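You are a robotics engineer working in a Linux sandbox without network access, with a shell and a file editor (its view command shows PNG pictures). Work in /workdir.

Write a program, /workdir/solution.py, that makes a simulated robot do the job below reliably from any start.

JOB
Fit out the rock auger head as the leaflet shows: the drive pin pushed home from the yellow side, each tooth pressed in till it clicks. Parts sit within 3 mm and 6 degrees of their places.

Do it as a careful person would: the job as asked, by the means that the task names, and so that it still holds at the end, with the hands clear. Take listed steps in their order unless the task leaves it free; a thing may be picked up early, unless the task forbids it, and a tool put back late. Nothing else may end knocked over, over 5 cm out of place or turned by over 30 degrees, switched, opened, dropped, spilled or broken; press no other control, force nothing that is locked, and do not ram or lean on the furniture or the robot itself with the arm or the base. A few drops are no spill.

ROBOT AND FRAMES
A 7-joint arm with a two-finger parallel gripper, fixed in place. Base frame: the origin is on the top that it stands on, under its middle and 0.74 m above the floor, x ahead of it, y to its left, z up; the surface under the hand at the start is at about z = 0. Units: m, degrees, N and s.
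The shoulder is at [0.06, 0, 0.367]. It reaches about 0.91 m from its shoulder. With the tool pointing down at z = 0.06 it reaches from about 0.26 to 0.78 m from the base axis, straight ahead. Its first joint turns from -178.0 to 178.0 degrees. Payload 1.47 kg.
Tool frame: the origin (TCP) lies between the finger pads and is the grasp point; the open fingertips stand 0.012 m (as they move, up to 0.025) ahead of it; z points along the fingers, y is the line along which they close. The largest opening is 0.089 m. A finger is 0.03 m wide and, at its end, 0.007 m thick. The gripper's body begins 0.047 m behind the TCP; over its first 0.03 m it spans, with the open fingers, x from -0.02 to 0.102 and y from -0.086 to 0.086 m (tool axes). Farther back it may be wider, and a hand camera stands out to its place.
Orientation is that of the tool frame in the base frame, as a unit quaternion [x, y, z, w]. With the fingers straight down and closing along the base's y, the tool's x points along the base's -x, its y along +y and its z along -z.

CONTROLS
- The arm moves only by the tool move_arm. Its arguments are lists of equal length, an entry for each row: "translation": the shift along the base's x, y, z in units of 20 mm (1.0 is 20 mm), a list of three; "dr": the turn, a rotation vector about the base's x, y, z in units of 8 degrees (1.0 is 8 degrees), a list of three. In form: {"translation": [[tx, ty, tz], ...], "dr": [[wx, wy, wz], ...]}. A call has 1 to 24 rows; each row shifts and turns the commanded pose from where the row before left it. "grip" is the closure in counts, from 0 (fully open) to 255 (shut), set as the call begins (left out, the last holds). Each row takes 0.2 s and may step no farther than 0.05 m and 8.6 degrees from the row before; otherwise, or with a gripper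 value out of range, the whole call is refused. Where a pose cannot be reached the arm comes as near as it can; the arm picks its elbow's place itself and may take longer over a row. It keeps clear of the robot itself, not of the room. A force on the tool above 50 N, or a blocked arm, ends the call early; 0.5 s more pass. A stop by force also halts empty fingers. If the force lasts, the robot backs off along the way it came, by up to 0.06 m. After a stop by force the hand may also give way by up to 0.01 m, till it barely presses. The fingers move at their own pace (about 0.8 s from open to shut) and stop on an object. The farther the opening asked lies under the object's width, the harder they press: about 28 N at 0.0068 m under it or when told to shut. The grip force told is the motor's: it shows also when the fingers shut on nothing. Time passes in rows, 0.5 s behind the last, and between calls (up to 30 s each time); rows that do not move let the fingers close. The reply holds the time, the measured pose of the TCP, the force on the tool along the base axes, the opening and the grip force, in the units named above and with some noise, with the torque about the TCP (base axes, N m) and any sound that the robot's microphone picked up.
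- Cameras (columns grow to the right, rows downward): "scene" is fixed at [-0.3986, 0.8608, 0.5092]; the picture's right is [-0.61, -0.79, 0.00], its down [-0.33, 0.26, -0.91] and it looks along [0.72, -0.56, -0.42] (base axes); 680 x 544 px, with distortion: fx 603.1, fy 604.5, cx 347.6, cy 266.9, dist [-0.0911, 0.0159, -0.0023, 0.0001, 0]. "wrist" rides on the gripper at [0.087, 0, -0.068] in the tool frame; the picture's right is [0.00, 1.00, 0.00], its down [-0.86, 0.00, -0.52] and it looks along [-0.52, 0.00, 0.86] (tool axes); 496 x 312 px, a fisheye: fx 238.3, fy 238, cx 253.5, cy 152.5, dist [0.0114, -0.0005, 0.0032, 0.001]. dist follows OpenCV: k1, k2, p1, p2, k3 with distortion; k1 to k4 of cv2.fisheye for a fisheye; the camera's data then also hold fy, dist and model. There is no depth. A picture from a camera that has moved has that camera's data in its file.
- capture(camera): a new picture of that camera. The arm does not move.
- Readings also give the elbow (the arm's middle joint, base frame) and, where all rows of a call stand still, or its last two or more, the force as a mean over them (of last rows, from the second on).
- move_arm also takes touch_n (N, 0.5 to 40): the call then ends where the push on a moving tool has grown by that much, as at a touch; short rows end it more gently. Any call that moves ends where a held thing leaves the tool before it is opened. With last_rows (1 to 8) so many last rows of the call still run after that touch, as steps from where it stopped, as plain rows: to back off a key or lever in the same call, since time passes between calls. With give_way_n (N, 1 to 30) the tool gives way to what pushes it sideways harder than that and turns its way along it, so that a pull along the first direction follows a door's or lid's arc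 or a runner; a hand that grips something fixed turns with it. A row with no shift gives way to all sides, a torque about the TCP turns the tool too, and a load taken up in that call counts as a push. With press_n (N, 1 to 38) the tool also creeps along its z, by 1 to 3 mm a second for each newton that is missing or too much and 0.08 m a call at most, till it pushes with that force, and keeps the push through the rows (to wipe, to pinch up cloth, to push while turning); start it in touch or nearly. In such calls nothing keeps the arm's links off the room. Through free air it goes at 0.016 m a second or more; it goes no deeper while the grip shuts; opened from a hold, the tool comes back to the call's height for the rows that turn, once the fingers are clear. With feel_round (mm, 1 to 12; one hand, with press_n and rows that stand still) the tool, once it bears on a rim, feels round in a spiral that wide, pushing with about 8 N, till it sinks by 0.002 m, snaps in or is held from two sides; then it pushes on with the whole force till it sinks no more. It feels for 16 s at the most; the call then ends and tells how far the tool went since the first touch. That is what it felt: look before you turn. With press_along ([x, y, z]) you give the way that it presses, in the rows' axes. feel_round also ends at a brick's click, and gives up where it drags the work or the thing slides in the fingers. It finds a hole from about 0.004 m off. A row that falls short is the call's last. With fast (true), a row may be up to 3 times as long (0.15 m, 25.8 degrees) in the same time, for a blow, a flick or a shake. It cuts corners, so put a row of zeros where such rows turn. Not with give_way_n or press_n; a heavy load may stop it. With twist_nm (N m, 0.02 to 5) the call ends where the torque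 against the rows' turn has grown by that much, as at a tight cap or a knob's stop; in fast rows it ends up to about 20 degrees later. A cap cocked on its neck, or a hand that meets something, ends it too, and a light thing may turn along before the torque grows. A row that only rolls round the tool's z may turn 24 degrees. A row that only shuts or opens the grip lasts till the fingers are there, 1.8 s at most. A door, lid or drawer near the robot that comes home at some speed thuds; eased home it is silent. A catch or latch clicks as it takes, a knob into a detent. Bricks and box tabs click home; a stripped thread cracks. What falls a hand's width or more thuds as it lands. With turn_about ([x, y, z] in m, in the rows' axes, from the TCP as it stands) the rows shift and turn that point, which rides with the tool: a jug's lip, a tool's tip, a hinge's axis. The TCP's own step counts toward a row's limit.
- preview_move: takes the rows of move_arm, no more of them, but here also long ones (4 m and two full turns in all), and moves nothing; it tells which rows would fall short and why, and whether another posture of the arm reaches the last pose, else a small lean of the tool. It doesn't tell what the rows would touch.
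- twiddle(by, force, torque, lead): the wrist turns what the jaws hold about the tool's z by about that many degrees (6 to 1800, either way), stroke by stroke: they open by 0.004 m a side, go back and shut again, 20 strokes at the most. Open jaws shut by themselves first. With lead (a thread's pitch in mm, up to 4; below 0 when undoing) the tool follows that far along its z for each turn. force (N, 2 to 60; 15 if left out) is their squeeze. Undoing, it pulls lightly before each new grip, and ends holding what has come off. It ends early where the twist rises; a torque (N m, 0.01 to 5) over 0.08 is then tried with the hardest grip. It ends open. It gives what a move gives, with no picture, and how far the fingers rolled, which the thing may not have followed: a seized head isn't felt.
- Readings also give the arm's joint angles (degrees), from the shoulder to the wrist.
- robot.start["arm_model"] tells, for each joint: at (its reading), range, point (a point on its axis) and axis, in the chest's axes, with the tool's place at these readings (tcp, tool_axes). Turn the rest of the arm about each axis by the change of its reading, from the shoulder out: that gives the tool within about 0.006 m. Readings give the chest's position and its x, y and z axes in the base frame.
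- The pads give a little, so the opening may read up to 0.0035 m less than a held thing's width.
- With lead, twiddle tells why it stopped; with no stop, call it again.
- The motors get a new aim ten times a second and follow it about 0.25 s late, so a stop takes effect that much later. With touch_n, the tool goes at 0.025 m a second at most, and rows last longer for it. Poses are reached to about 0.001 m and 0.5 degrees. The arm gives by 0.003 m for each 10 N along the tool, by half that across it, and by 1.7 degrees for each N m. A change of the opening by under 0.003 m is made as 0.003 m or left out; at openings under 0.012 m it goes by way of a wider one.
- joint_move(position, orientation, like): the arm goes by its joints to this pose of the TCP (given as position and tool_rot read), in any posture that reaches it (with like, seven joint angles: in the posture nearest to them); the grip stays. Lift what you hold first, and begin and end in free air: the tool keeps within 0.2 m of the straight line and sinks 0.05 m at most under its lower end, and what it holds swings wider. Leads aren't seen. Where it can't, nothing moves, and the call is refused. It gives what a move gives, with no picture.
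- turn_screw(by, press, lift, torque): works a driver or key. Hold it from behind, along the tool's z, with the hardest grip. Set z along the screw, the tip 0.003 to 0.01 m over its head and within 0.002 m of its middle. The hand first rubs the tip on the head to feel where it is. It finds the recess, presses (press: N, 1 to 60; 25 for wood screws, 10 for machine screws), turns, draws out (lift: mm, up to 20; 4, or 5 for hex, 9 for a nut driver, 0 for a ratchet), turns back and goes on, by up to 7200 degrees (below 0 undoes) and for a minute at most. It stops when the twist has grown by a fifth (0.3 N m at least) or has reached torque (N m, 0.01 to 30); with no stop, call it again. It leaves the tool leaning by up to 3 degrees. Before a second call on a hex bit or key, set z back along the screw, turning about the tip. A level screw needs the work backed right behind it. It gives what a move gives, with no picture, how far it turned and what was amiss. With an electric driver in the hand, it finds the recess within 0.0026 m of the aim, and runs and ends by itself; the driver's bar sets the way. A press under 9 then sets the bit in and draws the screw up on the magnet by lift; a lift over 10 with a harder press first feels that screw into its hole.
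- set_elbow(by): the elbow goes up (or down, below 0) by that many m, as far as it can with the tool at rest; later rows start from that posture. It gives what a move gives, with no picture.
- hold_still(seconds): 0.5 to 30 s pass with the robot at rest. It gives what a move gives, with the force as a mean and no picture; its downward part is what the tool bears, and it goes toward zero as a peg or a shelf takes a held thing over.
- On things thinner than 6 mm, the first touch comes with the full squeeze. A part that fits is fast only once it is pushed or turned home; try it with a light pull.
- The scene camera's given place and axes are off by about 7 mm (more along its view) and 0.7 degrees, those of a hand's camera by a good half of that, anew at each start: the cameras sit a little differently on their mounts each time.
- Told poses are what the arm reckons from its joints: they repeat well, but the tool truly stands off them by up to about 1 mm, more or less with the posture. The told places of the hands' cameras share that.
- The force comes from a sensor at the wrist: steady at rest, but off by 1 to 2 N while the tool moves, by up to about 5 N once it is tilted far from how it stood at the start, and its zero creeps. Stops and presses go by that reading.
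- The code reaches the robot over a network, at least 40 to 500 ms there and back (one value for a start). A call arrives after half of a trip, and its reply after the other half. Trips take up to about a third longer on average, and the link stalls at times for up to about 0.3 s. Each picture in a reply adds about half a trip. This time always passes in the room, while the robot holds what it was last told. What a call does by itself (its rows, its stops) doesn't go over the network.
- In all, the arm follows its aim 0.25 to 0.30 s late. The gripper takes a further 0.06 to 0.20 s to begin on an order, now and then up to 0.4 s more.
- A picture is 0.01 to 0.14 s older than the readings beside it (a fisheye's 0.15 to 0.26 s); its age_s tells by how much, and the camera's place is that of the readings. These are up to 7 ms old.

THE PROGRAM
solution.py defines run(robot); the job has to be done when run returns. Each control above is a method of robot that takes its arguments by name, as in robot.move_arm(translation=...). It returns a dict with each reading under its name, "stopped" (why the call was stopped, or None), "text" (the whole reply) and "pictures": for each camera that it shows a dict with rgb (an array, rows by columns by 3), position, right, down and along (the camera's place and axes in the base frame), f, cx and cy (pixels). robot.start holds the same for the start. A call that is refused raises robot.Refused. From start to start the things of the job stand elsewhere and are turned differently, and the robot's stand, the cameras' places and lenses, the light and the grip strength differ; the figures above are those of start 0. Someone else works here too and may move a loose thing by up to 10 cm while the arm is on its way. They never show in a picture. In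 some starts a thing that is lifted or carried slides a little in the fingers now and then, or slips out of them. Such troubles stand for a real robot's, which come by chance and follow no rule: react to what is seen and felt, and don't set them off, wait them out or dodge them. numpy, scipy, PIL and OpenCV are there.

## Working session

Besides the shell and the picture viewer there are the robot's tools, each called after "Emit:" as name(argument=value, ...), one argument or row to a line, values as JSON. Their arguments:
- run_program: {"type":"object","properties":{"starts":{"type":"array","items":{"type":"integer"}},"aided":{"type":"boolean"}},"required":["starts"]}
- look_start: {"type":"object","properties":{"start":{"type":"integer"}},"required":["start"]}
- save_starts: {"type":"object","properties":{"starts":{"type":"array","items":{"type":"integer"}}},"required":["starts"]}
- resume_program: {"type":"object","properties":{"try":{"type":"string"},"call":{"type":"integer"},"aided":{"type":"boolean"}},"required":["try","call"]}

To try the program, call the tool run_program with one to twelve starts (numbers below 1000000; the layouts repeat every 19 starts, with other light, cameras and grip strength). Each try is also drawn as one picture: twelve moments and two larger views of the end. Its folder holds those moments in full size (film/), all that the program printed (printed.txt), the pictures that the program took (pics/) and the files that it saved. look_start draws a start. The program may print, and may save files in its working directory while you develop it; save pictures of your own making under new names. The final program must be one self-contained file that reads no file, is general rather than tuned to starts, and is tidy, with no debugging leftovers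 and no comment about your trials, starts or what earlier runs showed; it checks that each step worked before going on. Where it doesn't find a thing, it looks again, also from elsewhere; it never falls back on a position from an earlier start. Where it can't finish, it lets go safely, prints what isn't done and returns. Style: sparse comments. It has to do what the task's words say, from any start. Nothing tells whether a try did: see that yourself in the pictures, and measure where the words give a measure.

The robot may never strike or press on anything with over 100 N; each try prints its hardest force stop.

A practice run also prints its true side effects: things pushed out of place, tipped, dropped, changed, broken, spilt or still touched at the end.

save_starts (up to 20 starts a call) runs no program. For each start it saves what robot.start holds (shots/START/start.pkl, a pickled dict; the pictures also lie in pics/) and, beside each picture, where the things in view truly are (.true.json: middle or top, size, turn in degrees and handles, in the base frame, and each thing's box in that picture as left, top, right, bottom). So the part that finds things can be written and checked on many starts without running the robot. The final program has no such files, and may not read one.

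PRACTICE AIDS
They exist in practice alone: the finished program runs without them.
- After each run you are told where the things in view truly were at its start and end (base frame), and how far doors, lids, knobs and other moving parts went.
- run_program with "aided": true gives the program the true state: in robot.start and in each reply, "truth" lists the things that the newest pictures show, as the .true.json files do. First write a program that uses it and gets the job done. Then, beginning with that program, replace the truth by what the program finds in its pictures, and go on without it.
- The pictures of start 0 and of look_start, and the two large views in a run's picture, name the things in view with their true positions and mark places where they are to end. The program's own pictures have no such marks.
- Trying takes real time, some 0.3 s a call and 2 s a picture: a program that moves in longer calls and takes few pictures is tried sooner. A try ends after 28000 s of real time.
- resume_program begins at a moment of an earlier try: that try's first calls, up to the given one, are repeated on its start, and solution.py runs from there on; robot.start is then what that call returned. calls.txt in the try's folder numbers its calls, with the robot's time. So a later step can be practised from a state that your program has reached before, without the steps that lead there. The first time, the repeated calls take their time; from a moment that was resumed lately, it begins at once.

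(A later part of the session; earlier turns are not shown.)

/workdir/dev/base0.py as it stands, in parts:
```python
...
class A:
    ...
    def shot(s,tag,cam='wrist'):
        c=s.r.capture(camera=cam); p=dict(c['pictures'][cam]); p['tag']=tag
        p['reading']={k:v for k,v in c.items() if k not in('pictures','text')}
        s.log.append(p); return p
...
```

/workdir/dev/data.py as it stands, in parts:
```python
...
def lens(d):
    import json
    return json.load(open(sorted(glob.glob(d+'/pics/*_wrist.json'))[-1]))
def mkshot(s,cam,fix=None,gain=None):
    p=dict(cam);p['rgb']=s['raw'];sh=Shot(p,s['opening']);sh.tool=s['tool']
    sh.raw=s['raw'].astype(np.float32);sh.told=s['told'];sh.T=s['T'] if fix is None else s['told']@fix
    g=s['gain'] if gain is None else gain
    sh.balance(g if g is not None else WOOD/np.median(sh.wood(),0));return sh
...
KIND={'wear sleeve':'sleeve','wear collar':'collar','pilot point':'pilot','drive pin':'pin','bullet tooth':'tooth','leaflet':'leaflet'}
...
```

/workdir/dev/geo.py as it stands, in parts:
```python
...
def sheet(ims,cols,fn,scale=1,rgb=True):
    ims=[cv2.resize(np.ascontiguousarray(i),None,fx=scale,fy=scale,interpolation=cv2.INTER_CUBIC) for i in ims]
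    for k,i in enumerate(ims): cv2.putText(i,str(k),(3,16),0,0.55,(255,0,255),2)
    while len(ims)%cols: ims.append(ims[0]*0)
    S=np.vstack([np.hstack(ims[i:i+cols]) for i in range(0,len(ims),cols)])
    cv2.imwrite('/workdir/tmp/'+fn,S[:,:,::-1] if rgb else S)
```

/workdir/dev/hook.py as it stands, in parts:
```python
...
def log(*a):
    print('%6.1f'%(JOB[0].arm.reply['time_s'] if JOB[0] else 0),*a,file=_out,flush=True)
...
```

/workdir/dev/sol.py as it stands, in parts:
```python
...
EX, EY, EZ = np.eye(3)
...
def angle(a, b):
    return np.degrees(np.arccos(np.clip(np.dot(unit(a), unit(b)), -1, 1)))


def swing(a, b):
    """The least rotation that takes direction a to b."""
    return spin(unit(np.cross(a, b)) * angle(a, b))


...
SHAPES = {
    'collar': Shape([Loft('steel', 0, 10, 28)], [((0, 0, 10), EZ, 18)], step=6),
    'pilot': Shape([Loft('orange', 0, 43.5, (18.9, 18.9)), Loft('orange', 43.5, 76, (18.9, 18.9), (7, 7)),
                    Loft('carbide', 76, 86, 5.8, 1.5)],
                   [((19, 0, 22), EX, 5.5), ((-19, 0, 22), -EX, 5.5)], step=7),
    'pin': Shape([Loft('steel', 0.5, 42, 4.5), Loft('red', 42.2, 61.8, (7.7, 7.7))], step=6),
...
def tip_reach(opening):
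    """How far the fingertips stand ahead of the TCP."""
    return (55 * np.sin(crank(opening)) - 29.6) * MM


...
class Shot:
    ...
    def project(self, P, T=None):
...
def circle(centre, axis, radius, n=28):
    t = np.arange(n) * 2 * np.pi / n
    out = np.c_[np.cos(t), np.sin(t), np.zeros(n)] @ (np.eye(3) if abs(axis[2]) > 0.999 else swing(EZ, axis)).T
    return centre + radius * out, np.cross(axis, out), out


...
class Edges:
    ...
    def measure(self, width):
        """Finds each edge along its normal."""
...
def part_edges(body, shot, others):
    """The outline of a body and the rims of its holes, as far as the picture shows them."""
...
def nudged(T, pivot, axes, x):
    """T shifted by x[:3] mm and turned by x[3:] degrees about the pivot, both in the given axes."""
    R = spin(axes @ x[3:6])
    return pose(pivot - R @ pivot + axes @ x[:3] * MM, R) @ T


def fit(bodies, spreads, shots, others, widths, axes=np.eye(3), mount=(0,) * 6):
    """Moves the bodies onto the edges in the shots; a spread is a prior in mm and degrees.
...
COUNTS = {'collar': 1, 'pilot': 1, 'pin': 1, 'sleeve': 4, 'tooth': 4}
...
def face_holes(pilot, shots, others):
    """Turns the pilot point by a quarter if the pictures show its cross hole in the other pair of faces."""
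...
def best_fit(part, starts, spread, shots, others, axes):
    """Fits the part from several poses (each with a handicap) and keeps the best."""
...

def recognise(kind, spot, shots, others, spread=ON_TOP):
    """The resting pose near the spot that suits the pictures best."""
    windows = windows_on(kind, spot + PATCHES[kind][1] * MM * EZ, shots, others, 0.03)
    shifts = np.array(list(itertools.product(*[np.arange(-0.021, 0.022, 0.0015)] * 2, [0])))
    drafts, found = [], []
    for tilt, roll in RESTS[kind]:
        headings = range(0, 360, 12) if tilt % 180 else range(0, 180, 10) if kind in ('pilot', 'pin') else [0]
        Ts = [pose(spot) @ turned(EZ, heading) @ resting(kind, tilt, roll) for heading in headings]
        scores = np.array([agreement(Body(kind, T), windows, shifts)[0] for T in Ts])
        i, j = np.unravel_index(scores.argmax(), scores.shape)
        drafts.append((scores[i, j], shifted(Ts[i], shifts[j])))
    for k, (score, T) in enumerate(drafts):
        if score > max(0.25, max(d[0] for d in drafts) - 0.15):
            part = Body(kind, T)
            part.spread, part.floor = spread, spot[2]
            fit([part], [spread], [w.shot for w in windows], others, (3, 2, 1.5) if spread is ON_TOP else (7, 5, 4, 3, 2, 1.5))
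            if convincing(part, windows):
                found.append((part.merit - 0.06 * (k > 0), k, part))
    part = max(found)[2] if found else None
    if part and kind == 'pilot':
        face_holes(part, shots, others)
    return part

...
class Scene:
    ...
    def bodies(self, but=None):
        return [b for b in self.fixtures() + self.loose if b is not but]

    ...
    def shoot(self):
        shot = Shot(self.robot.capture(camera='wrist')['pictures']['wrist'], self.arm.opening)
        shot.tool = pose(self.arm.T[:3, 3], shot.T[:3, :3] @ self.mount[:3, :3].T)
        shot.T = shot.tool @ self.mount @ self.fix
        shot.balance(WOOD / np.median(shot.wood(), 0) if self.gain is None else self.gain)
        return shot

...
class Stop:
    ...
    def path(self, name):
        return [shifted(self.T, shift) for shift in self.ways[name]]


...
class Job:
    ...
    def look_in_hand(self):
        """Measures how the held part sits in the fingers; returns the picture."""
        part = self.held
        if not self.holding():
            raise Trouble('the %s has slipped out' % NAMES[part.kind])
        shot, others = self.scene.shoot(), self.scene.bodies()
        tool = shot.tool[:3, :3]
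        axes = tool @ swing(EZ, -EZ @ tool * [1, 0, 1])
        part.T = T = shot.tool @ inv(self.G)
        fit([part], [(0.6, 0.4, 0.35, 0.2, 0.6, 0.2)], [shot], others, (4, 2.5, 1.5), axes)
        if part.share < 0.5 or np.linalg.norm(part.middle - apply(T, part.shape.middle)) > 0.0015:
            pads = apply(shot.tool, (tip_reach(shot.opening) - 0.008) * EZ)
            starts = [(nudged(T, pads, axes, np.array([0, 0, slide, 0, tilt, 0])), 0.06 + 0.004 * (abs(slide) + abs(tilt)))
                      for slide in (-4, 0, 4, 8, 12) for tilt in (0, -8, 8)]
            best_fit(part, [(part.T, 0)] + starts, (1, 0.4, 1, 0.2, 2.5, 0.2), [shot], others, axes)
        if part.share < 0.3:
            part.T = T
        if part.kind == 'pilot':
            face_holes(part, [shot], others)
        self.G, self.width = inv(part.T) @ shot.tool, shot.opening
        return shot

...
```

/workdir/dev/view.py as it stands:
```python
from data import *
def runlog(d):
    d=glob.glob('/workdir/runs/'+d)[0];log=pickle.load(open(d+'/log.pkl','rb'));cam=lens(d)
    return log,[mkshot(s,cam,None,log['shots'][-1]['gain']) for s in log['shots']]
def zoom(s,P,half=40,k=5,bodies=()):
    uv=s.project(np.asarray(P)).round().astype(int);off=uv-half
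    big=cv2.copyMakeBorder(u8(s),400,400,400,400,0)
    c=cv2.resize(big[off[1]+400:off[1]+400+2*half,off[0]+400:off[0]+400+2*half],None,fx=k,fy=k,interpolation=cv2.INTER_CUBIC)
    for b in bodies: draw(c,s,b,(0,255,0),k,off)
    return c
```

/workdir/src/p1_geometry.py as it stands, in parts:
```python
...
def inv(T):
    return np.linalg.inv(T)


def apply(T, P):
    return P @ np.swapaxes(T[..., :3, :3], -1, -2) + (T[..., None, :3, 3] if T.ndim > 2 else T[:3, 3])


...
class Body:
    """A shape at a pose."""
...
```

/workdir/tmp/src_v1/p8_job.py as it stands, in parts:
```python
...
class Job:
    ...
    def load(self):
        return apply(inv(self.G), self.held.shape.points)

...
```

Emit:
run_program(
  starts=[1,2,4,5,6,7],
  aided=true,
)

```text
start 1: the program ran to its end; ended at 813 s after 463 calls; force stops 0; side effects: none; picture: runs/014_start1/film.png
truly, at the start (base frame, m): wear sleeve middle [0.446, -0.239, 0.019], turned -95.0 degrees; wear sleeve middle [0.31, -0.135, 0.019], turned -126.0 degrees; wear sleeve middle [0.76, -0.302, 0.019], turned -31.0 degrees; wear sleeve middle [0.6, -0.37, 0.019], turned 175.0 degrees; wear collar middle [0.635, -0.275, 0.005], turned 104.0 degrees; pilot point middle [0.459, -0.171, 0.043], turned 123.0 degrees; drive pin middle [0.228, -0.243, 0.007], turned 142.0 degrees; bullet tooth middle [0.085, -0.19, 0.014], turned -4.0 degrees; bullet tooth middle [0.205, -0.125, 0.014], turned -121.0 degrees; bullet tooth middle [0.546, -0.366, 0.014], turned -12.0 degrees; bullet tooth middle [0.349, -0.22, 0.014], turned 93.0 degrees; leaflet middle [0.353, -0.649, 0.133], turned 176.0 degrees
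truly, at the end (base frame, m): wear sleeve middle [0.316, -0.337, 0.111], turned 83.0 degrees; wear sleeve middle [0.454, -0.332, 0.111], turned 174.0 degrees; wear sleeve middle [0.346, -0.388, 0.111], turned -115.0 degrees; wear sleeve middle [0.483, -0.383, 0.111], turned 35.0 degrees; wear collar middle [0.4, -0.36, 0.097], turned -67.0 degrees; pilot point middle [0.4, -0.361, 0.145], turned 0.0 degrees; drive pin middle [0.4, -0.352, 0.122], turned -180.0 degrees; bullet tooth middle [0.312, -0.347, 0.138], turned 50.0 degrees; bullet tooth middle [0.451, -0.322, 0.138], turned -71.0 degrees; bullet tooth middle [0.349, -0.398, 0.138], turned 113.0 degrees; bullet tooth middle [0.487, -0.373, 0.138], turned -56.0 degrees; leaflet middle [0.353, -0.649, 0.133], turned 176.0 degrees
Setback: a move was cut short
Setback: a move was cut short
Setback: a move was cut short
The auger head is fitted out.

start 2: the program ran to its end; ended at 691 s after 400 calls; force stops 0; side effects: none; picture: runs/014_start2/film.png
truly, at the start (base frame, m): wear sleeve middle [0.274, 0.344, 0.019], turned 158.0 degrees; wear sleeve middle [0.298, 0.189, 0.019], turned -157.0 degrees; wear sleeve middle [0.235, 0.154, 0.019], turned -108.0 degrees; wear sleeve middle [0.167, 0.445, 0.019], turned 39.0 degrees; wear collar middle [0.434, 0.184, 0.005], turned 76.0 degrees; pilot point middle [0.504, 0.459, 0.043], turned 154.0 degrees; drive pin middle [0.544, 0.286, 0.007], turned -38.0 degrees; bullet tooth middle [0.621, 0.197, 0.014], turned -49.0 degrees; bullet tooth middle [0.58, 0.468, 0.014], turned 12.0 degrees; bullet tooth middle [0.636, 0.419, 0.014], turned -132.0 degrees; bullet tooth middle [0.803, 0.219, 0.014], turned -60.0 degrees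; leaflet middle [0.412, 0.644, 0.133], turned 4.0 degrees
truly, at the end (base frame, m): wear sleeve middle [0.454, 0.389, 0.111], turned -47.0 degrees; wear sleeve middle [0.346, 0.332, 0.111], turned -98.0 degrees; wear sleeve middle [0.316, 0.383, 0.111], turned -96.0 degrees; wear sleeve middle [0.484, 0.338, 0.111], turned 157.0 degrees; wear collar middle [0.399, 0.36, 0.097], turned 148.0 degrees; pilot point middle [0.4, 0.361, 0.145], turned 0.0 degrees; drive pin middle [0.4, 0.352, 0.122], turned 0.0 degrees; bullet tooth middle [0.487, 0.347, 0.138], turned -46.0 degrees; bullet tooth middle [0.349, 0.322, 0.138], turned 119.0 degrees; bullet tooth middle [0.451, 0.398, 0.138], turned -103.0 degrees; bullet tooth middle [0.312, 0.373, 0.138], turned 8.0 degrees; leaflet middle [0.412, 0.644, 0.133], turned 4.0 degrees
Setback: the wear collar did not go in
Setback: the wear collar has slid in the fingers
The auger head is fitted out.

start 4: the program ran to its end; ended at 729 s after 404 calls; force stops 0; side effects: none; picture: runs/014_start4/film.png
truly, at the start (base frame, m): wear sleeve middle [0.45, 0.669, 0.019], turned -5.0 degrees; wear sleeve middle [0.392, 0.511, 0.019], turned -90.0 degrees; wear sleeve middle [0.322, 0.507, 0.019], turned 114.0 degrees; wear sleeve middle [0.114, 0.437, 0.019], turned 19.0 degrees; wear collar middle [0.205, 0.681, 0.005], turned 173.0 degrees; pilot point middle [0.34, 0.222, 0.043], turned 170.0 degrees; drive pin middle [0.139, 0.354, 0.007], turned -100.0 degrees; bullet tooth middle [0.454, 0.141, 0.014], turned -5.0 degrees; bullet tooth middle [0.296, 0.006, 0.013], turned -93.0 degrees; bullet tooth middle [0.247, -0.025, 0.013], turned -41.0 degrees; bullet tooth middle [0.223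, 0.126, 0.013], turned 6.0 degrees
truly, at the end (base frame, m): wear sleeve middle [0.282, 0.404, 0.111], turned 157.0 degrees; wear sleeve middle [0.333, 0.434, 0.111], turned 53.0 degrees; wear sleeve middle [0.287, 0.266, 0.111], turned 40.0 degrees; wear sleeve middle [0.338, 0.296, 0.111], turned -94.0 degrees; wear collar middle [0.31, 0.349, 0.097], turned -138.0 degrees; pilot point middle [0.31, 0.35, 0.145], turned -90.0 degrees; drive pin middle [0.302, 0.35, 0.122], turned -90.0 degrees; bullet tooth middle [0.272, 0.401, 0.138], turned 31.0 degrees; bullet tooth middle [0.323, 0.437, 0.138], turned 95.0 degrees; bullet tooth middle [0.297, 0.263, 0.138], turned 169.0 degrees; bullet tooth middle [0.348, 0.299, 0.138], turned -127.0 degrees; leaflet middle [0.593, 0.403, 0.133], turned -94.0 degrees
Setback: the tooth has slid in the fingers
The auger head is fitted out.

start 5: the program ran to its end; ended at 793 s after 433 calls; force stops 0; side effects: none; picture: runs/014_start5/film.png
truly, at the start (base frame, m): wear sleeve middle [0.778, 0.194, 0.019], turned -53.0 degrees; wear sleeve middle [0.533, 0.246, 0.019], turned -174.0 degrees; wear sleeve middle [0.602, 0.162, 0.019], turned 71.0 degrees; wear sleeve middle [0.703, 0.311, 0.019], turned -60.0 degrees; wear collar middle [0.425, 0.377, 0.005], turned -116.0 degrees; pilot point middle [0.277, 0.275, 0.043], turned 88.0 degrees; drive pin middle [0.24, 0.368, 0.007], turned 165.0 degrees; bullet tooth middle [0.39, 0.465, 0.014], turned 99.0 degrees; bullet tooth middle [0.094, 0.389, 0.014], turned 37.0 degrees; bullet tooth middle [0.563, 0.301, 0.014], turned 99.0 degrees; bullet tooth middle [0.297, 0.112, 0.014], turned -31.0 degrees
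truly, at the end (base frame, m): wear sleeve middle [0.454, 0.268, 0.111], turned 36.0 degrees; wear sleeve middle [0.316, 0.263, 0.111], turned -147.0 degrees; wear sleeve middle [0.484, 0.217, 0.111], turned 120.0 degrees; wear sleeve middle [0.346, 0.212, 0.111], turned -6.0 degrees; wear collar middle [0.399, 0.24, 0.097], turned -26.0 degrees; pilot point middle [0.4, 0.239, 0.145], turned 180.0 degrees; drive pin middle [0.4, 0.248, 0.122], turned -180.0 degrees; bullet tooth middle [0.488, 0.227, 0.138], turned -145.0 degrees; bullet tooth middle [0.451, 0.278, 0.138], turned -63.0 degrees; bullet tooth middle [0.349, 0.202, 0.138], turned 142.0 degrees; bullet tooth middle [0.313, 0.253, 0.138], turned 146.0 degrees; leaflet middle [0.456, -0.047, 0.133], turned -177.0 degrees
Setback: no clear way
Setback: no clear way
Setback: the tooth did not come down on the table
Setback: a move was cut short
The auger head is fitted out.

start 6: the program ran to its end; ended at 923 s after 490 calls; force stops 0; side effects: none; picture: runs/014_start6/film.png
truly, at the start (base frame, m): wear sleeve middle [0.708, 0.327, 0.019], turned 141.0 degrees; wear sleeve middle [0.375, 0.211, 0.019], turned 62.0 degrees; wear sleeve middle [0.427, 0.336, 0.019], turned 37.0 degrees; wear sleeve middle [0.465, 0.242, 0.019], turned 34.0 degrees; wear collar middle [0.333, 0.31, 0.005], turned 124.0 degrees; pilot point middle [0.285, 0.16, 0.043], turned 5.0 degrees; drive pin middle [0.247, 0.044, 0.007], turned -157.0 degrees; bullet tooth middle [0.372, -0.077, 0.014], turned -91.0 degrees; bullet tooth middle [0.341, 0.108, 0.014], turned 69.0 degrees; bullet tooth middle [0.633, 0.125, 0.014], turned 2.0 degrees; bullet tooth middle [0.228, -0.266, 0.014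], turned 44.0 degrees
truly, at the end (base frame, m): wear sleeve middle [0.449, -0.03, 0.111], turned 73.0 degrees; wear sleeve middle [0.485, 0.086, 0.111], turned 38.0 degrees; wear sleeve middle [0.542, 0.072, 0.111], turned -130.0 degrees; wear sleeve middle [0.391, -0.015, 0.111], turned 65.0 degrees; wear collar middle [0.466, 0.029, 0.097], turned 69.0 degrees; pilot point middle [0.467, 0.028, 0.145], turned 45.0 degrees; drive pin middle [0.461, 0.034, 0.122], turned 45.0 degrees; bullet tooth middle [0.458, -0.034, 0.138], turned -135.0 degrees; bullet tooth middle [0.538, 0.081, 0.138], turned -22.0 degrees; bullet tooth middle [0.396, -0.024, 0.138], turned 92.0 degrees; bullet tooth middle [0.475, 0.091, 0.138], turned 9.0 degrees; leaflet middle [0.606, -0.219, 0.133], turned -140.0 degrees
Setback: a move was cut short
Setback: the tooth has slid in the fingers
Setback: no clear way
Setback: no clear way
The auger head is fitted out.

start 7: the program ran to its end; ended at 790 s after 433 calls; force stops 0; side effects: none; picture: runs/014_start7/film.png
truly, at the start (base frame, m): wear sleeve middle [0.574, -0.261, 0.019], turned -6.0 degrees; wear sleeve middle [0.502, -0.191, 0.019], turned -29.0 degrees; wear sleeve middle [0.537, -0.401, 0.019], turned -30.0 degrees; wear sleeve middle [0.583, -0.204, 0.019], turned 77.0 degrees; wear collar middle [0.69, -0.093, 0.005], turned -31.0 degrees; pilot point middle [0.223, -0.442, 0.043], turned 146.0 degrees; drive pin middle [0.314, -0.098, 0.007], turned -170.0 degrees; bullet tooth middle [0.431, -0.078, 0.014], turned -111.0 degrees; bullet tooth middle [0.12, -0.194, 0.014], turned 100.0 degrees; bullet tooth middle [0.258, -0.346, 0.014], turned -177.0 degrees; bullet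 tooth middle [0.031, -0.32, 0.014], turned -174.0 degrees
truly, at the end (base frame, m): wear sleeve middle [0.454, -0.282, 0.111], turned -18.0 degrees; wear sleeve middle [0.346, -0.338, 0.111], turned 132.0 degrees; wear sleeve middle [0.316, -0.287, 0.111], turned -133.0 degrees; wear sleeve middle [0.484, -0.333, 0.111], turned -65.0 degrees; wear collar middle [0.399, -0.31, 0.097], turned 159.0 degrees; pilot point middle [0.4, -0.31, 0.145], turned 0.0 degrees; drive pin middle [0.4, -0.302, 0.122], turned -180.0 degrees; bullet tooth middle [0.451, -0.272, 0.138], turned -88.0 degrees; bullet tooth middle [0.313, -0.297, 0.138], turned -165.0 degrees; bullet tooth middle [0.349, -0.348, 0.138], turned 132.0 degrees; bullet tooth middle [0.487, -0.323, 0.138], turned -77.0 degrees; leaflet middle [0.53, -0.562, 0.133], turned 176.0 degrees
Setback: the wear sleeve was missed
Setback: the tooth has slid in the fingers
Setback: the tooth did not go in
Setback: a move was cut short
The auger head is fitted out.
```

```bash
cd /workdir; cat > dev/ctx.sh <<'E'
#!/bin/bash
# usage: ctx.sh run before after [pattern]
grep -v "head shift\|press 1.5\|home True" /workdir/runs/$1/log.txt | sed 's/<run_path>.Trouble: //; s/; the commanded.*one//; s/; the commanded[^[]*//; s/array//g; s/stopped in //' | grep -B$2 -A$3 "${4:-RECOVER\|ABANDON\|CRASH\|examined}" | cut -c1-150
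E
chmod +x dev/ctx.sh; for s in 2 5 6 7; do echo "=== $s"; dev/ctx.sh 014_start$s 6 4; done
```

```text
=== 2
  68.3 INSERT collar 0 cost 0.0 short 0
  73.6    in hand #9 [0. 0. 0.] [-0. -0.  0.] 0.25 13 w55.4
  75.8    touch True p[ 1.   0.7 53.1] r[ 0.1  0.1 -0.1] F[ 0.  0. -2.] w55.4
  80.6    press 10  p[ 0.6 -0.2 39.3] r[-0.2  0.5 -0.1] F[ 0. -0.  8.] w55.4
  87.8    STOPPED row 5: it sank and bears again, or is held from two sides[0.4  0.36 0.15] 0.0554
  87.8    press 14 feel p[ 0.2  0.4 38.3] r[-1.1 -0.7 -0.2] F[ 0. -1. -0.] w55.4
  89.7 RECOVER the wear collar did not go in
  92.7 INSERT collar 0 cost 0.0 short 0
  94.2    in hand #10 [-1.2  0.2 -0.4] [  0.  -10.5   0. ] 0.44 28 w55.4
  94.2 RECOVER the wear collar has slid in the fingers
  95.4 INSERT collar 0 cost 0.0 short 0
  97.1    in hand #11 [-0.1  0.  -0.1] [ 0.  -0.2  0. ] 0.63 40 w55.4
 102.5    touch True p[-0.3  0.5 -0.2] r[-0.2 -0.3  0.1] F[-0.  0. -0.] w55.4
 107.0    standing collar #12 -1.1
--
 683.6    standing pilot #66 0.3
 683.6    standing pin #66 -0.3
 683.6    standing tooth #66 0.5
 683.6    standing tooth #66 0.8
 683.6    standing tooth #66 0.5
 683.6    standing tooth #66 1.0
 683.6 RECOVER NoneType: None
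 690.9 END [] cpu 55
=== 5
  90.0 PICK pilot [0.28 0.28 0.04] lean 15s w38 cost 0.5
  96.1    looked #11 False 0.7mm 89.2deg  10
  96.1 PICK pilot [0.28 0.27 0.04] lean 15s w38 cost 0.6
 101.3    looked #12 True 0.5mm 0.4deg  10
 113.7    in hand #13 [ 0.8  0.1 -0. ] [-0.  -0.1 -0. ] 0.90 103 w38.1
 113.7 INSERT pilot 1 cost 0.1 short 0
 113.7 RECOVER no clear way
 115.4 INSERT pilot 1 cost 0.1 short 0
 115.4 RECOVER no clear way
 116.8 SETDOWN (([0.3 , 0.44, 0.05]), np.float64(0.1))
 124.9    in hand #14 [ 0.1  0.1 -0. ] [-0.  -0.3 -0. ] 0.78 89 w38.1
 130.9    touch (3, 0.004) True 4.3
 136.5 PICK pilot [0.3  0.44 0.04] lean 0t w38 cost 0.0
--
 562.4    looked #54 True 0.3mm 0.0deg  2
 574.6    in hand #55 [-0.4  0.2 -0.1] [-0.   0.4 -0. ] 0.78 61 w27.6
 574.6 SETDOWN (([0.26, 0.42, 0.02]), np.float64(0.0))
 580.1    in hand #56 [-0.1  0.   0. ] [-0.   0.3 -0. ] 0.75 56 w27.6
 585.0    STOPPED row 18: the held thing left the tool [0.27 0.43 0.05] 0.0
 585.0    touch (3, 0.004) True 24.8
 585.0 RECOVER the tooth did not come down on the table
 595.4 SEARCHED ('tooth', ([0.26, 0.43, 0.07])) True #57 [(([0.3 , 0.11, 0.01]), 93), (([0.28, 0.43, 0.01]), 93)]
 595.4 PICK tooth [0.28 0.43 0.01] lean 60s w25 cost 0.5
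 601.9    looked #58 True 0.2mm 0.5deg  2
 613.7    STOPPED row 10: the held thing left the tool [0.23 0.43 0.11] 0.0
 613.7 RECOVER a move was cut short
 621.6 SEARCHED ('tooth', ([0.24, 0.43, 0.07])) True #59 [(([0.3 , 0.11, 0.01]), 93), (([0.21, 0.43, 0.01]), 93)]
 621.6 PICK tooth [0.21 0.43 0.01] lean 60t w25 cost 0.5
 633.0    looked #60 True 0.7mm 0.6deg  2
 645.4    in hand #61 [-0.3  0.2 -0.3] [0.  1.5 0. ] 0.45 26 w26.0
--
 785.0    standing pilot #75 0.3
 785.0    standing pin #75 -0.3
 785.0    standing tooth #75 0.9
 785.0    standing tooth #75 0.7
 785.0    standing tooth #75 0.6
 785.0    standing tooth #75 -0.0
 785.0 RECOVER NoneType: None
 792.9 END [] cpu 54
=== 6
 162.1 PICK pin [0.58 0.3  0.01] lean 78t w16 cost 0.0
 167.6    looked #19 True 0.5mm 0.7deg  9
 180.2    in hand #20 [-0.4 -0.2 -0.2] [0. 0. 0.] 0.80 36 w16.0
 180.2 INSERT pin 2 cost 0.1 short 0
 183.3    HEARD thud
 183.3    STOPPED row 8: the held thing left the tool [0.58 0.24 0.25] 0.0
 183.3 RECOVER a move was cut short
 189.4 SEARCHED ('pin', ([0.6 , 0.27, 0.17])) True #21 [(([0.67, 0.24, 0.01]), 86)]
 189.4 PICK pin [0.67 0.24 0.01] lean 78t w16 cost 0.0
 196.9    looked #22 True 0.5mm 0.7deg  9
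 209.2    in hand #23 [-0.3 -0.4 -0.1] [0.  0.2 0. ] 0.87 39 w16.0
--
 484.2    press 20  p[0.2 0.5 1.5] r[-0.3  0.2 -0.1] F[ 1.  3. 18.] w0.0
 488.9 PICK tooth [0.34 0.11 0.01] lean 60t w25 cost 0.5
 500.9    looked #47 True 0.9mm 1.4deg  4
 513.2    in hand #48 [-0.1 -0.2 -0.6] [-0.   2.3 -0. ] 0.34 23 w26.5
 513.2 INSERT tooth 8 cost 0.3 short 0
 523.9    in hand #49 [-5.5  0.   5.6] [ 0.  -7.8  0. ] 0.77 37 w26.5
 523.9 RECOVER the tooth has slid in the fingers
 525.8 INSERT tooth 8 cost 0.5 short 0
 528.1    in hand #50 [-0.1  0.1 -0. ] [0.  0.1 0. ] 0.69 33 w26.5
 531.5    touch True p[-0.4 -0.4 17.1] r[0.2 0.1 0.1] F[ 1.  0. -1.] w26.5
 534.6    press 10  p[ 1.5 -0.  -4.9] r[-0.1 -0.6  0.2] F[4. 2. 6.] w26.0
--
 737.8    home False
 737.8 DRIVE tooth 7
 752.2    touch True p[-0.9  0.2  2.8] r[-0.1  0.  -0. ] F[ 0. -0.  1.] w0.0
 756.0    HEARD snap
 756.0    press 38  p[-1.9 -0.1  1.4] r[-0.3  0.5 -0.2] F[ 2.  3. 37.] w0.0
 760.3 PICK tooth [ 0.37 -0.08  0.01] lean 75s w28 cost 1.3
 764.2 RECOVER no clear way
 765.6 PICK tooth [ 0.37 -0.08  0.01] lean 75t w28 cost 1.3
 768.7 RECOVER no clear way
 770.2 PICK tooth [ 0.37 -0.08  0.01] lean 90t w28 cost 1.3
 787.6    looked #70 True 2.4mm 2.8deg  1
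 799.5    in hand #71 [0.3 0.3 0.2] [-0.   0.4 -0.1] 0.62 49 w27.6
 799.5 SETDOWN (([0.46, 0.3 , 0.02]), np.float64(0.0))
--
 914.8    standing pilot #81 0.5
 914.8    standing pin #81 -0.3
 914.8    standing tooth #81 1.1
 914.8    standing tooth #81 2.0
 914.8    standing tooth #81 1.1
 914.8    standing tooth #81 0.3
 914.8 RECOVER NoneType: None
 922.8 END [] cpu 61
=== 7
 243.7    home False
 243.7 DRIVE sleeve 4
 252.3    touch True p[-0.1  0.   1.4] r[-0.1 -0.2 -0.2] F[0. 0. 1.] w0.0
 256.0    press 20  p[-0.1 -0.4  1.3] r[-0.8 -0.  -0.2] F[-1.  4. 20.] w0.0
 260.4 PICK sleeve [ 0.57 -0.26  0.02] lean 0t w34 cost 0.0
 267.4    looked #26 True 0.8mm 0.0deg  7
 277.5 RECOVER the wear sleeve was missed
 289.0 SEARCHED ('sleeve', ([ 0.57, -0.26,  0.02])) True #27 [(([ 0.54, -0.4 ,  0.02]), 0), (([ 0.5 , -0.19,  0.02]), 0), (([ 0.54, -0.3 ,  0.02]), 0)
 289.0 PICK sleeve [ 0.54 -0.4   0.02] lean 0t w34 cost 0.0
 295.5    looked #28 True 0.5mm 0.0deg  7
 307.1    in hand #29 [0.2 0.2 0.2] [ 0.  -0.4  0. ] 0.66 48 w33.6
--
 565.7    press 38  p[-0.2 -0.4 -0.1] r[ 1.4 -0.8  0.3] F[-2. -4. 39.] w0.0
 570.0 PICK tooth [ 0.43 -0.08  0.01] lean 60s w25 cost 0.9
 577.4    looked #52 True 1.0mm 0.3deg  2
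 589.0    in hand #53 [-0.2 -0.1 -0.1] [-0.  0.  0.] 0.51 47 w26.4
 589.0 INSERT tooth 7 cost 0.4 short 0
 593.5    in hand #54 [ 1.  -0.  -1.2] [-0.  8.  0.] 0.57 47 w26.4
 593.5 RECOVER the tooth has slid in the fingers
 595.1 INSERT tooth 7 cost 0.5 short 0
 597.1    in hand #55 [-0.2 -0.  -0.1] [-0.  -0.2  0. ] 0.47 39 w26.4
 599.9    touch True p[-0.4 -0.8 26.5] r[ 0.1 -0.1  0.1] F[-0.  2.  0.] w26.4
 603.6    press 10  p[-1.9 -0.9 25.8] r[-0.2 -1.4  0.6] F[-2.  2.  9.] w26.4
 617.5    STOPPED row 5: it sank and bears again, or is held from two sides[ 0.45 -0.28  0.18] 0.0264
 617.5    press 14 feel p[-4.9 -0.3 14.4] r[ 0.5 -1.   0.3] F[-0.  1. -1.] w26.4
 619.6 RECOVER the tooth did not go in
 622.9 INSERT tooth 7 cost 0.5 short 0
 624.7    in hand #56 [-0.3  0.1 -0. ] [ 0.   0.6 -0. ] 0.46 39 w26.4
 627.6    touch True p[-0.2  0.1 25.8] r[0.  0.6 0.2] F[-0.  1. -2.] w26.4
 631.1    press 10  p[-1.4 -0.1  1.1] r[-0.2 -0.6  0.1] F[-0.  3.  9.] w26.4
--
 708.3    in hand #64 [ 0.   0.1 -0.1] [-0.  0.  0.] 0.57 53 w26.4
 712.7    touch True p[0.2 0.3 2.3] r[-0.1 -0.1 -0.1] F[ 1. -1. -0.] w26.4
 715.7    press 25  p[-0.3 -0.4  0.7] r[ 2.5 -2.5  0.4] F[-2. -2. 23.] w26.4
 722.6    standing tooth #65 1.2
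 722.6    home False
 722.6 DRIVE tooth 9
 733.2 RECOVER a move was cut short
 734.0 DRIVE tooth 9
 755.8    touch True p[-0.6  0.7  1.8] r[-0.2  0.  -0.1] F[ 1. -1.  0.] w0.0
 759.5    HEARD snap
 759.5    press 38  p[-1.1  0.6  0.4] r[ 0.7 -2.1 -0.1] F[-5. -2. 39.] w0.0
 782.4    standing pilot #69 0.4
 782.4    standing pin #69 0.1
 782.4    standing tooth #69 1.0
 782.4    standing tooth #69 1.4
 782.4    standing tooth #69 0.5
 782.4    standing tooth #69 0.3
 782.4 RECOVER NoneType: None
 789.5 END [] cpu 46
```

```bash
cd /workdir/dev; python3 - <<'E'
from view import *
ims=[]
for run,idx in (('014_start2',(8,9,10,11)),('014_start6',(48,49)),('014_start7',(53,54,56))):
    log,S=runlog(run)
    for i in idx:
        d=log['shots'][i];kind,G0=d['held'];s=S[i];b=Body(kind,s.tool@inv(d['G']))
        P=apply(s.tool,np.array([0,0,0.012]))
        ims+=[zoom(s,P,65,2),zoom(s,P,65,2,[b])]
geo.sheet(ims,6,'a.png')
E
```

```text
(no output)
```

View /workdir/tmp/a.png

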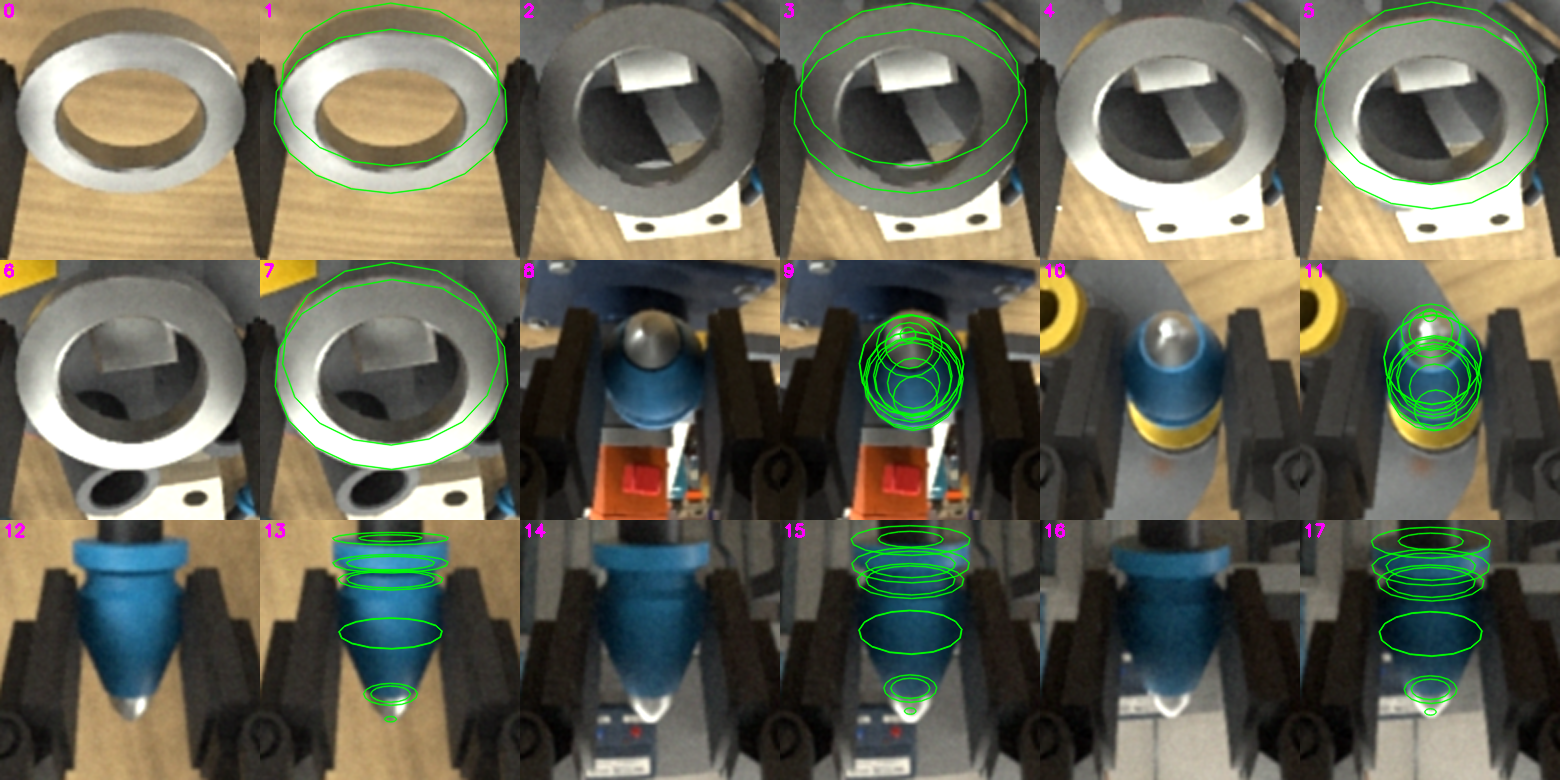

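```bash
cd /workdir/dev; cat > t_inh0.py <<'E'
from view import *
import os
rows=[]
for d in sorted(glob.glob('/workdir/runs/01[34]_*')):
    log,S=runlog(os.path.basename(d))
    for i,s in enumerate(log['shots']):
        if 'G' not in s: continue
        kind=s['held'][0];T=s['tool']@inv(s['G']);m=apply(T,SHAPES[kind].middle)
        tr=[t for t in s['truth'] or [] if KIND.get(t['name'])==kind and np.linalg.norm(np.array(t['centre'])-m)<0.03]
        if len(rows)<1: print(tr)
        rows.append((os.path.basename(d),i,kind,tr and tr[0]))
print(len(rows),sum(bool(r[3]) for r in rows));print([r for r in rows if r[2]=='tooth'][3])
E
python3 t_inh0.py
```

```text
[{'name': 'wear collar', 'centre': [0.157, 0.406, 0.085], 'size': [0.056, 0.056, 0.01], 'yaw': -79.0, 'tilt': 0, 'foot_top_z': [0.08, 0.09]}]
246 246
('013_start0', 53, 'tooth', {'name': 'bullet tooth', 'centre': [0.413, 0.013, 0.089], 'size': [0.028, 0.028, 0.074], 'yaw': 50.0, 'tilt': 90, 'foot_top_z': [0.07, 0.109]})
```

```bash
cd /workdir/src; python3 - <<'E'
def sub(fn,a,b):
    s=open(fn).read();assert s.count(a)==1,(fn,a,s.count(a));open(fn,'w').write(s.replace(a,b))
def between(fn,a,b,new):
    s=open(fn).read();i=s.index(a);j=s.index(b,i) if b else len(s);open(fn,'w').write(s[:i]+new+s[j:])
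between('p8_job.py',"        shot, others = self.scene.shoot(), self.scene.bodies()","        self.G, self.width = inv(part.T) @ shot.tool","""        shot = self.scene.shoot()
        part.T = shot.tool @ inv(self.G)
        fit_held(part, shot, self.scene.bodies())
""")
sub('p5_finding.py',"def recognise(",'''def fit_held(part, shot, others):
    """Fits a part in the fingers, where it can slide down and tip about the pads."""
    T, tool = part.T, shot.tool[:3, :3]
    axes = tool @ swing(EZ, -EZ @ tool * [1, 0, 1])
    fit([part], [(0.6, 0.4, 0.35, 0.2, 0.6, 0.2)], [shot], others, (4, 2.5, 1.5), axes)
    if part.share < 0.5 or np.linalg.norm(part.middle - apply(T, part.shape.middle)) > 0.0015:
        pads = apply(shot.tool, (tip_reach(shot.opening) - 0.008) * EZ)
        starts = [(nudged(T, pads, axes, np.array([0, 0, slide, 0, tilt, 0])), 0.06 + 0.004 * (abs(slide) + abs(tilt)))
                  for slide in (-4, 0, 4, 8, 12) for tilt in (0, -8, 8)]
        best_fit(part, [(part.T, 0)] + starts, (1, 0.4, 1, 0.2, 2.5, 0.2), [shot], others, axes)
    if part.share < 0.3:
        part.T = T
    if part.kind == 'pilot':
        face_holes(part, [shot], others)


def recognise(''')
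E
cd ../dev; ./build.sh; cat > mk_inh.py <<'E'
from view import *
import os
rows=[]
for d in sorted(glob.glob('/workdir/runs/01[3-9]_*')+glob.glob('/workdir/runs/02*')):
    if not os.path.exists(d+'/log.pkl'): continue
    log,S=runlog(os.path.basename(d));last=None
    for i,s in enumerate(log['shots']):
        if 'G' not in s: continue
        kind=s['held'][0];T=s['tool']@inv(s['G']);m=apply(T,SHAPES[kind].middle)
        tr=[t for t in s['truth'] or [] if KIND.get(t['name'])==kind and np.linalg.norm(np.array(t['centre'])-m)<0.02]
        if not tr: continue
        first=not(last is not None and np.allclose(last,s['G0']));last=s['G']
        rows.append(dict(run=os.path.basename(d),i=i,kind=kind,truth=tr[0],first=first,G0=s['G0'],G=s['G'],cam=lens(d),s={k:s[k] for k in ('raw','opening','tool','told','T','gain','bodies')}))
pickle.dump(rows,open('inh.pkl','wb'));print(len(rows))
E
python3 mk_inh.py; cat > t_inh.py <<'E'
from view import *
import sol,time
from multiprocessing import Pool
rows=pickle.load(open('inh.pkl','rb'))
def name(G): return '%d%s'%(5*round(angle(-G[:3,2],EZ)/5),'ts'[int(G[2,0]<-1e-6)])
def errs(r,G):
    T=r['s']['tool']@inv(G);e=(apply(T,SHAPES[r['kind']].middle)-r['truth']['centre'])@r['s']['tool'][:3,:3]*1e3
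    return np.r_[e,angle(T[:3,2],EZ)-r['truth']['tilt']]
def chain(ch):
    out=[];G=None
    for r in ch:
        G0=r['G0'] if r['first'] else G
        sh=mkshot(r['s'],r['cam']);part=Body(r['kind'],sh.tool@inv(G0))
        sol.fit_held(part,sh,[Body(k,T) for k,T in r['s']['bodies']])
        G=inv(part.T)@sh.tool;out.append((r['run'][2:]+'#%d'%r['i'],r['kind'],name(ch[0]['G0']),r['first'],errs(r,G0),errs(r,G),part.share,G))
    return out
def chains(kinds):
    C=[]
    for r in rows:
        if r['kind'] not in kinds: continue
        if r['first'] or not C: C.append([])
        C[-1].append(r)
    return C
def evaluate(kinds,show=True):
    with Pool(2) as p: R=sum(p.map(chain,chains(kinds)),[])
    for k in kinds:
        Q=[r for r in R if r[1]==k];E=np.array([r[5] for r in Q]);E0=np.array([r[4] for r in Q if r[3]])
        print(k,len(Q),'mean',E.mean(0),'sd',E.std(0),'| prior(first) mean',E0.mean(0),'sd',E0.std(0),'share %.2f'%np.mean([r[6] for r in Q]))
        for r in Q:
            if show and (np.abs(r[5]-np.median(E,0))/[2,2,2,3]).max()>1 or show=='all' or show and (np.abs(r[4]-np.median(E,0))/[2.5,2,2.5,4]).max()>1: print('   ',r[0],r[2],'F' if r[3] else ' ','prior',np.round(r[4],1),'fit',np.round(r[5],1),'%.2f'%r[6])
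    return R
if __name__=='__main__': evaluate(sys.argv[1:] or list(COUNTS))
E
time python3 t_inh.py
```

```text
246
collar 24 mean [ 0.07  0.09  0.35 -2.11] sd [0.9  0.4  0.65 7.24] | prior(first) mean [0.27 0.09 0.04 0.19] sd [0.79 0.34 0.33 0.14] share 0.54
    3_start2#9 0t   prior [  0.9   0.3   0.4 -27.9] fit [  0.9   0.3   0.4 -27.9] 0.25
    4_start2#9 0t   prior [  0.9   0.1   0.6 -23.9] fit [  0.9   0.1   0.6 -23.9] 0.26
    4_start2#10 0t   prior [  0.6   0.5   1.1 -12.9] fit [-0.7  0.6  0.7 -2.7] 0.48
    4_start5#9 0t   prior [-2.  -0.3  2.3 -0.6] fit [-2.1 -0.2  2.2 -0.5] 0.32
pilot 22 mean [ 0.54 -0.02 -0.18  0.22] sd [0.56 0.37 0.28 0.11] | prior(first) mean [ 0.45 -0.23 -0.04  0.22] sd [0.53 0.35 0.34 0.13] share 0.85
pin 24 mean [ 0.32 -0.11  0.33 -0.99] sd [0.84 0.65 1.18 2.87] | prior(first) mean [ 0.42 -0.12  0.18 -0.06] sd [1.02 0.64 0.77 1.35] share 0.65
    4_start1#20 80t F prior [ 0.6 -0.2 -2.   3.7] fit [ 0.5 -0.8 -1.9  3.6] 0.71
    4_start1#21 80t   prior [ 1.3 -1.3 -1.9  3.2] fit [ 1.3 -1.  -2.   3.2] 0.65
    4_start7#17 80t F prior [0.6 0.6 0.4 0. ] fit [ 1.5  0.6  2.8 -9.6] 0.35
    4_start7#18 80t   prior [ 2.   0.2  2.6 -8.8] fit [ 1.9 -0.1  2.6 -8.7] 0.53
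sleeve 80 mean [ 0.6  -0.03  0.05  0.07] sd [0.81 0.53 0.55 0.55] | prior(first) mean [ 0.44 -0.21 -0.02 -0.05] sd [0.87 0.55 0.4  0.43] share 0.77
    3_start3#30 0t   prior [ 0.   0.1 -2.1 -0.8] fit [ 0.2  0.  -2.  -0.8] 0.65
    4_start1#31 0t   prior [ 0.  -0.6 -2.1  1. ] fit [ 0.2 -0.5 -2.   0.9] 0.68
    4_start2#39 15s   prior [ 2.4  0.5 -1.   0.9] fit [ 2.9  0.5 -0.9  0.7] 0.60
tooth 96 mean [ 0.1  -0.02 -0.69  0.34] sd [1.49 0.53 1.48 1.9 ] | prior(first) mean [ 0.08 -0.01 -0.76  0.49] sd [0.78 0.54 0.68 0.6 ] share 0.60
    3_start0#47 60t   prior [ 2.7  0.1 -1.1  2.1] fit [ 2.7  0.1 -1.   2. ] 0.53
    3_start0#73 60t   prior [ 5.  -0.6 -4.1 -1.7] fit [ 5.4 -0.7 -3.7 -1.7] 0.70
    4_start1#47 60t F prior [ 0.7 -0.6 -0.7 -0.1] fit [ 2.2 -0.7  0.2 -6.9] 0.43
    4_start1#48 60t   prior [ 2.6  0.1 -0.7 -5.3] fit [ 4.2  0.3 -4.5 -2.3] 0.69
    4_start2#52 75t   prior [ 0.9 -0.8 -0.4 -0.4] fit [-5.  -0.7  4.6  6.1] 0.48
    4_start4#43 60t   prior [-0.1 -0.8 -0.2  1. ] fit [-6.1 -1.1  5.4  6.4] 0.70
    4_start4#44 60t   prior [-5.3 -1.2  5.5  7.1] fit [-5.2 -1.2  5.7  7. ] 0.67
    4_start6#66 60s F prior [-0.4  0.5 -0.4 -0.1] fit [0.3 0.6 1.2 4. ] 0.61
    4_start6#67 60s   prior [-0.5  0.   1.2  4.9] fit [-0.7  0.2  1.1  5. ] 0.58
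    4_start6#72 90t   prior [ 0.8 -0.4 -1.6 -4.6] fit [ 0.4 -0.6 -1.7 -4.4] 0.75
    4_start7#54 60s   prior [ 0.5  0.2 -0.3  0.2] fit [-1.1  0.1 -3.1  1.6] 0.58
    4_start7#55 60s   prior [-1.8  0.5 -3.4  1.6] fit [-1.2  0.5 -3.5  2. ] 0.49
    4_start7#56 60s   prior [-0.3  0.2 -3.5 -2.9] fit [ 1.3  0.3 -3.8 -2.6] 0.49
real	0m13.518s
user	0m21.349s
sys	0m0.373s
```

```bash
cd /workdir/dev; cat > t_slide.py <<'E'
from t_inh import *
for ch in chains(list(COUNTS)):
    G=ch[0]['G0'];E=[errs(r,G) for r in ch]
    for a,b,r in zip([0*E[0]]+E,E,ch):
        d=a-b
        if (np.abs(d)/[1.9,1.9,1.9,2.5]).max()>1: print(r['run'],r['i'],r['kind'],name(G),'F' if r['first'] else ' ','true move (tool)',np.round(d,1),'down',np.round(-EZ@r['s']['tool'][:3,:3],1),'down at pick',np.round(-EZ@ch[0]['s']['tool'][:3,:3],1))
E
python3 t_slide.py
```

```text
013_start0 23 sleeve 0s   true move (tool) [-1.5 -0.3  0.9 -2.5] down [-0.4  0.   0.9] down at pick [0. 0. 1.]
013_start0 53 tooth 60t F true move (tool) [-1.3 -0.1  2.4 -3. ] down [0.5 0.  0.8] down at pick [0.5 0.  0.8]
013_start0 73 tooth 60t   true move (tool) [-4.1  0.4  2.4  1.6] down [-0.7  0.3  0.7] down at pick [ 0.5 -0.   0.8]
013_start2 9 collar 0t   true move (tool) [-0.4 -0.4 -0.9 27.9] down [0. 0. 1.] down at pick [-0.  0.  1.]
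013_start2 18 pin 75s F true move (tool) [ 0.7  1.3 -1.3  3. ] down [-0.2  0.2  1. ] down at pick [-0.2  0.2  1. ]
013_start2 31 sleeve 15s F true move (tool) [-2.  -0.1  0.5 -0.2] down [0.3 0.  1. ] down at pick [0.3 0.  1. ]
014_start1 20 pin 80t F true move (tool) [-0.6  0.2  2.  -3.7] down [ 0.1 -0.   1. ] down at pick [ 0.1 -0.   1. ]
014_start1 26 sleeve 0s   true move (tool) [ 1.9 -1.8  0.5  0.2] down [-0.4  0.   0.9] down at pick [-0. -0.  1.]
014_start1 62 tooth 60s F true move (tool) [ 2.1 -0.5  1.  -1.1] down [-0.5 -0.   0.8] down at pick [-0.5 -0.   0.8]
014_start1 70 tooth 45s F true move (tool) [ 1.2 -0.5  2.2 -1.1] down [-0.7  0.   0.7] down at pick [-0.7  0.   0.7]
014_start1 71 tooth 45s   true move (tool) [-2.2  0.5 -0.   0.2] down [ 0.5 -0.2  0.9] down at pick [-0.7  0.   0.7]
014_start2 9 collar 0t   true move (tool) [ 0.3  0.4 -0.1 23.9] down [ 0. -0.  1.] down at pick [-0.  0.  1.]
014_start2 10 collar 0t   true move (tool) [  0.3  -0.3  -0.5 -10.9] down [0. 0. 1.] down at pick [-0.  0.  1.]
014_start2 11 collar 0t   true move (tool) [ -0.1   0.3   0.6 -20.2] down [-0.2  0.   1. ] down at pick [-0.  0.  1.]
014_start2 57 tooth 90s   true move (tool) [-0.4 -0.2 -0.2  3.6] down [-0.   0.2  1. ] down at pick [-0.1 -0.   1. ]
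014_start4 38 sleeve 15t   true move (tool) [-2.7  0.2  0.2  0.5] down [0.1 0.2 1. ] down at pick [-0.3  0.   1. ]
014_start4 65 tooth 60t   true move (tool) [ 2.3 -1.4  0.2  0.2] down [-0.6  0.   0.8] down at pick [ 0.5 -0.   0.8]
014_start5 21 pin 80t F true move (tool) [-2.   0.2 -0.1  0. ] down [0.1 0.  1. ] down at pick [0.1 0.  1. ]
014_start5 47 tooth 60t   true move (tool) [ 0.9 -0.3  1.4 -3.1] down [-0.6  0.   0.8] down at pick [0.5 0.  0.8]
014_start6 17 pin 75t   true move (tool) [-0.3  2.   0.5 -0. ] down [0.2 0.  1. ] down at pick [ 0.2 -0.   1. ]
014_start6 29 sleeve 0t   true move (tool) [-0.2 -2.3  0.2  0.1] down [0.4 0.  0.9] down at pick [ 0. -0.  1.]
014_start6 63 tooth 105s   true move (tool) [ 0.7 -0.2  2.   3.2] down [ 0.2 -0.   1. ] down at pick [0.2 0.  1. ]
014_start6 72 tooth 90t   true move (tool) [-0.2  0.1  1.3  4.2] down [ 0.1 -0.2  1. ] down at pick [ 0.1 -0.3  0.9]
014_start7 39 sleeve 15s F true move (tool) [-2.2 -0.6  0.1 -0.3] down [0.3 0.  1. ] down at pick [0.3 0.  1. ]
014_start7 56 tooth 60s   true move (tool) [-0.9  0.3 -0.1  4.9] down [ 0.7 -0.   0.7] down at pick [-0.5 -0.   0.8]
```

```bash
cd /workdir/dev; cat > t_v.py <<'E'
from t_inh import *
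ims=[]
for a in sys.argv[1:]:
    r=[r for r in rows if r['run'][2:]+'#%d'%r['i']==a][0];sh=mkshot(r['s'],r['cam']);b=Body(r['kind'],sh.tool@inv(r['G0']))
    fit([b],[(0.6,0.4,0.35,0.2,0.6,0.2)],[sh],[],(4,2.5,1.5),sh.tool[:3,:3])
    P=b.middle+0.012*b.axis*(r['kind']=='tooth');h=52;k=5
    c=zoom(sh,P,h,k);off=sh.project(P).round().astype(int)-h
    e=part_edges(b,sh,[]);e.measure(2.5);c2=c.copy()
    for u,f,w in zip(e.uv,e.found,e.weight):
        cv2.circle(c2,tuple((((u-off)+.5)*k).astype(int)),2,(0,255,0),-1)
        if w>0.2: cv2.circle(c2,tuple((((f-off)+.5)*k).astype(int)),2,(255,0,0),-1)
    ims+=[c2]
geo.sheet(ims,3,'a.png')
E
python3 t_v.py "4_start7#53" "4_start6#66" "4_start5#55" "4_start4#42" "4_start1#47" "4_start7#17"
```

```text
(no output)
```

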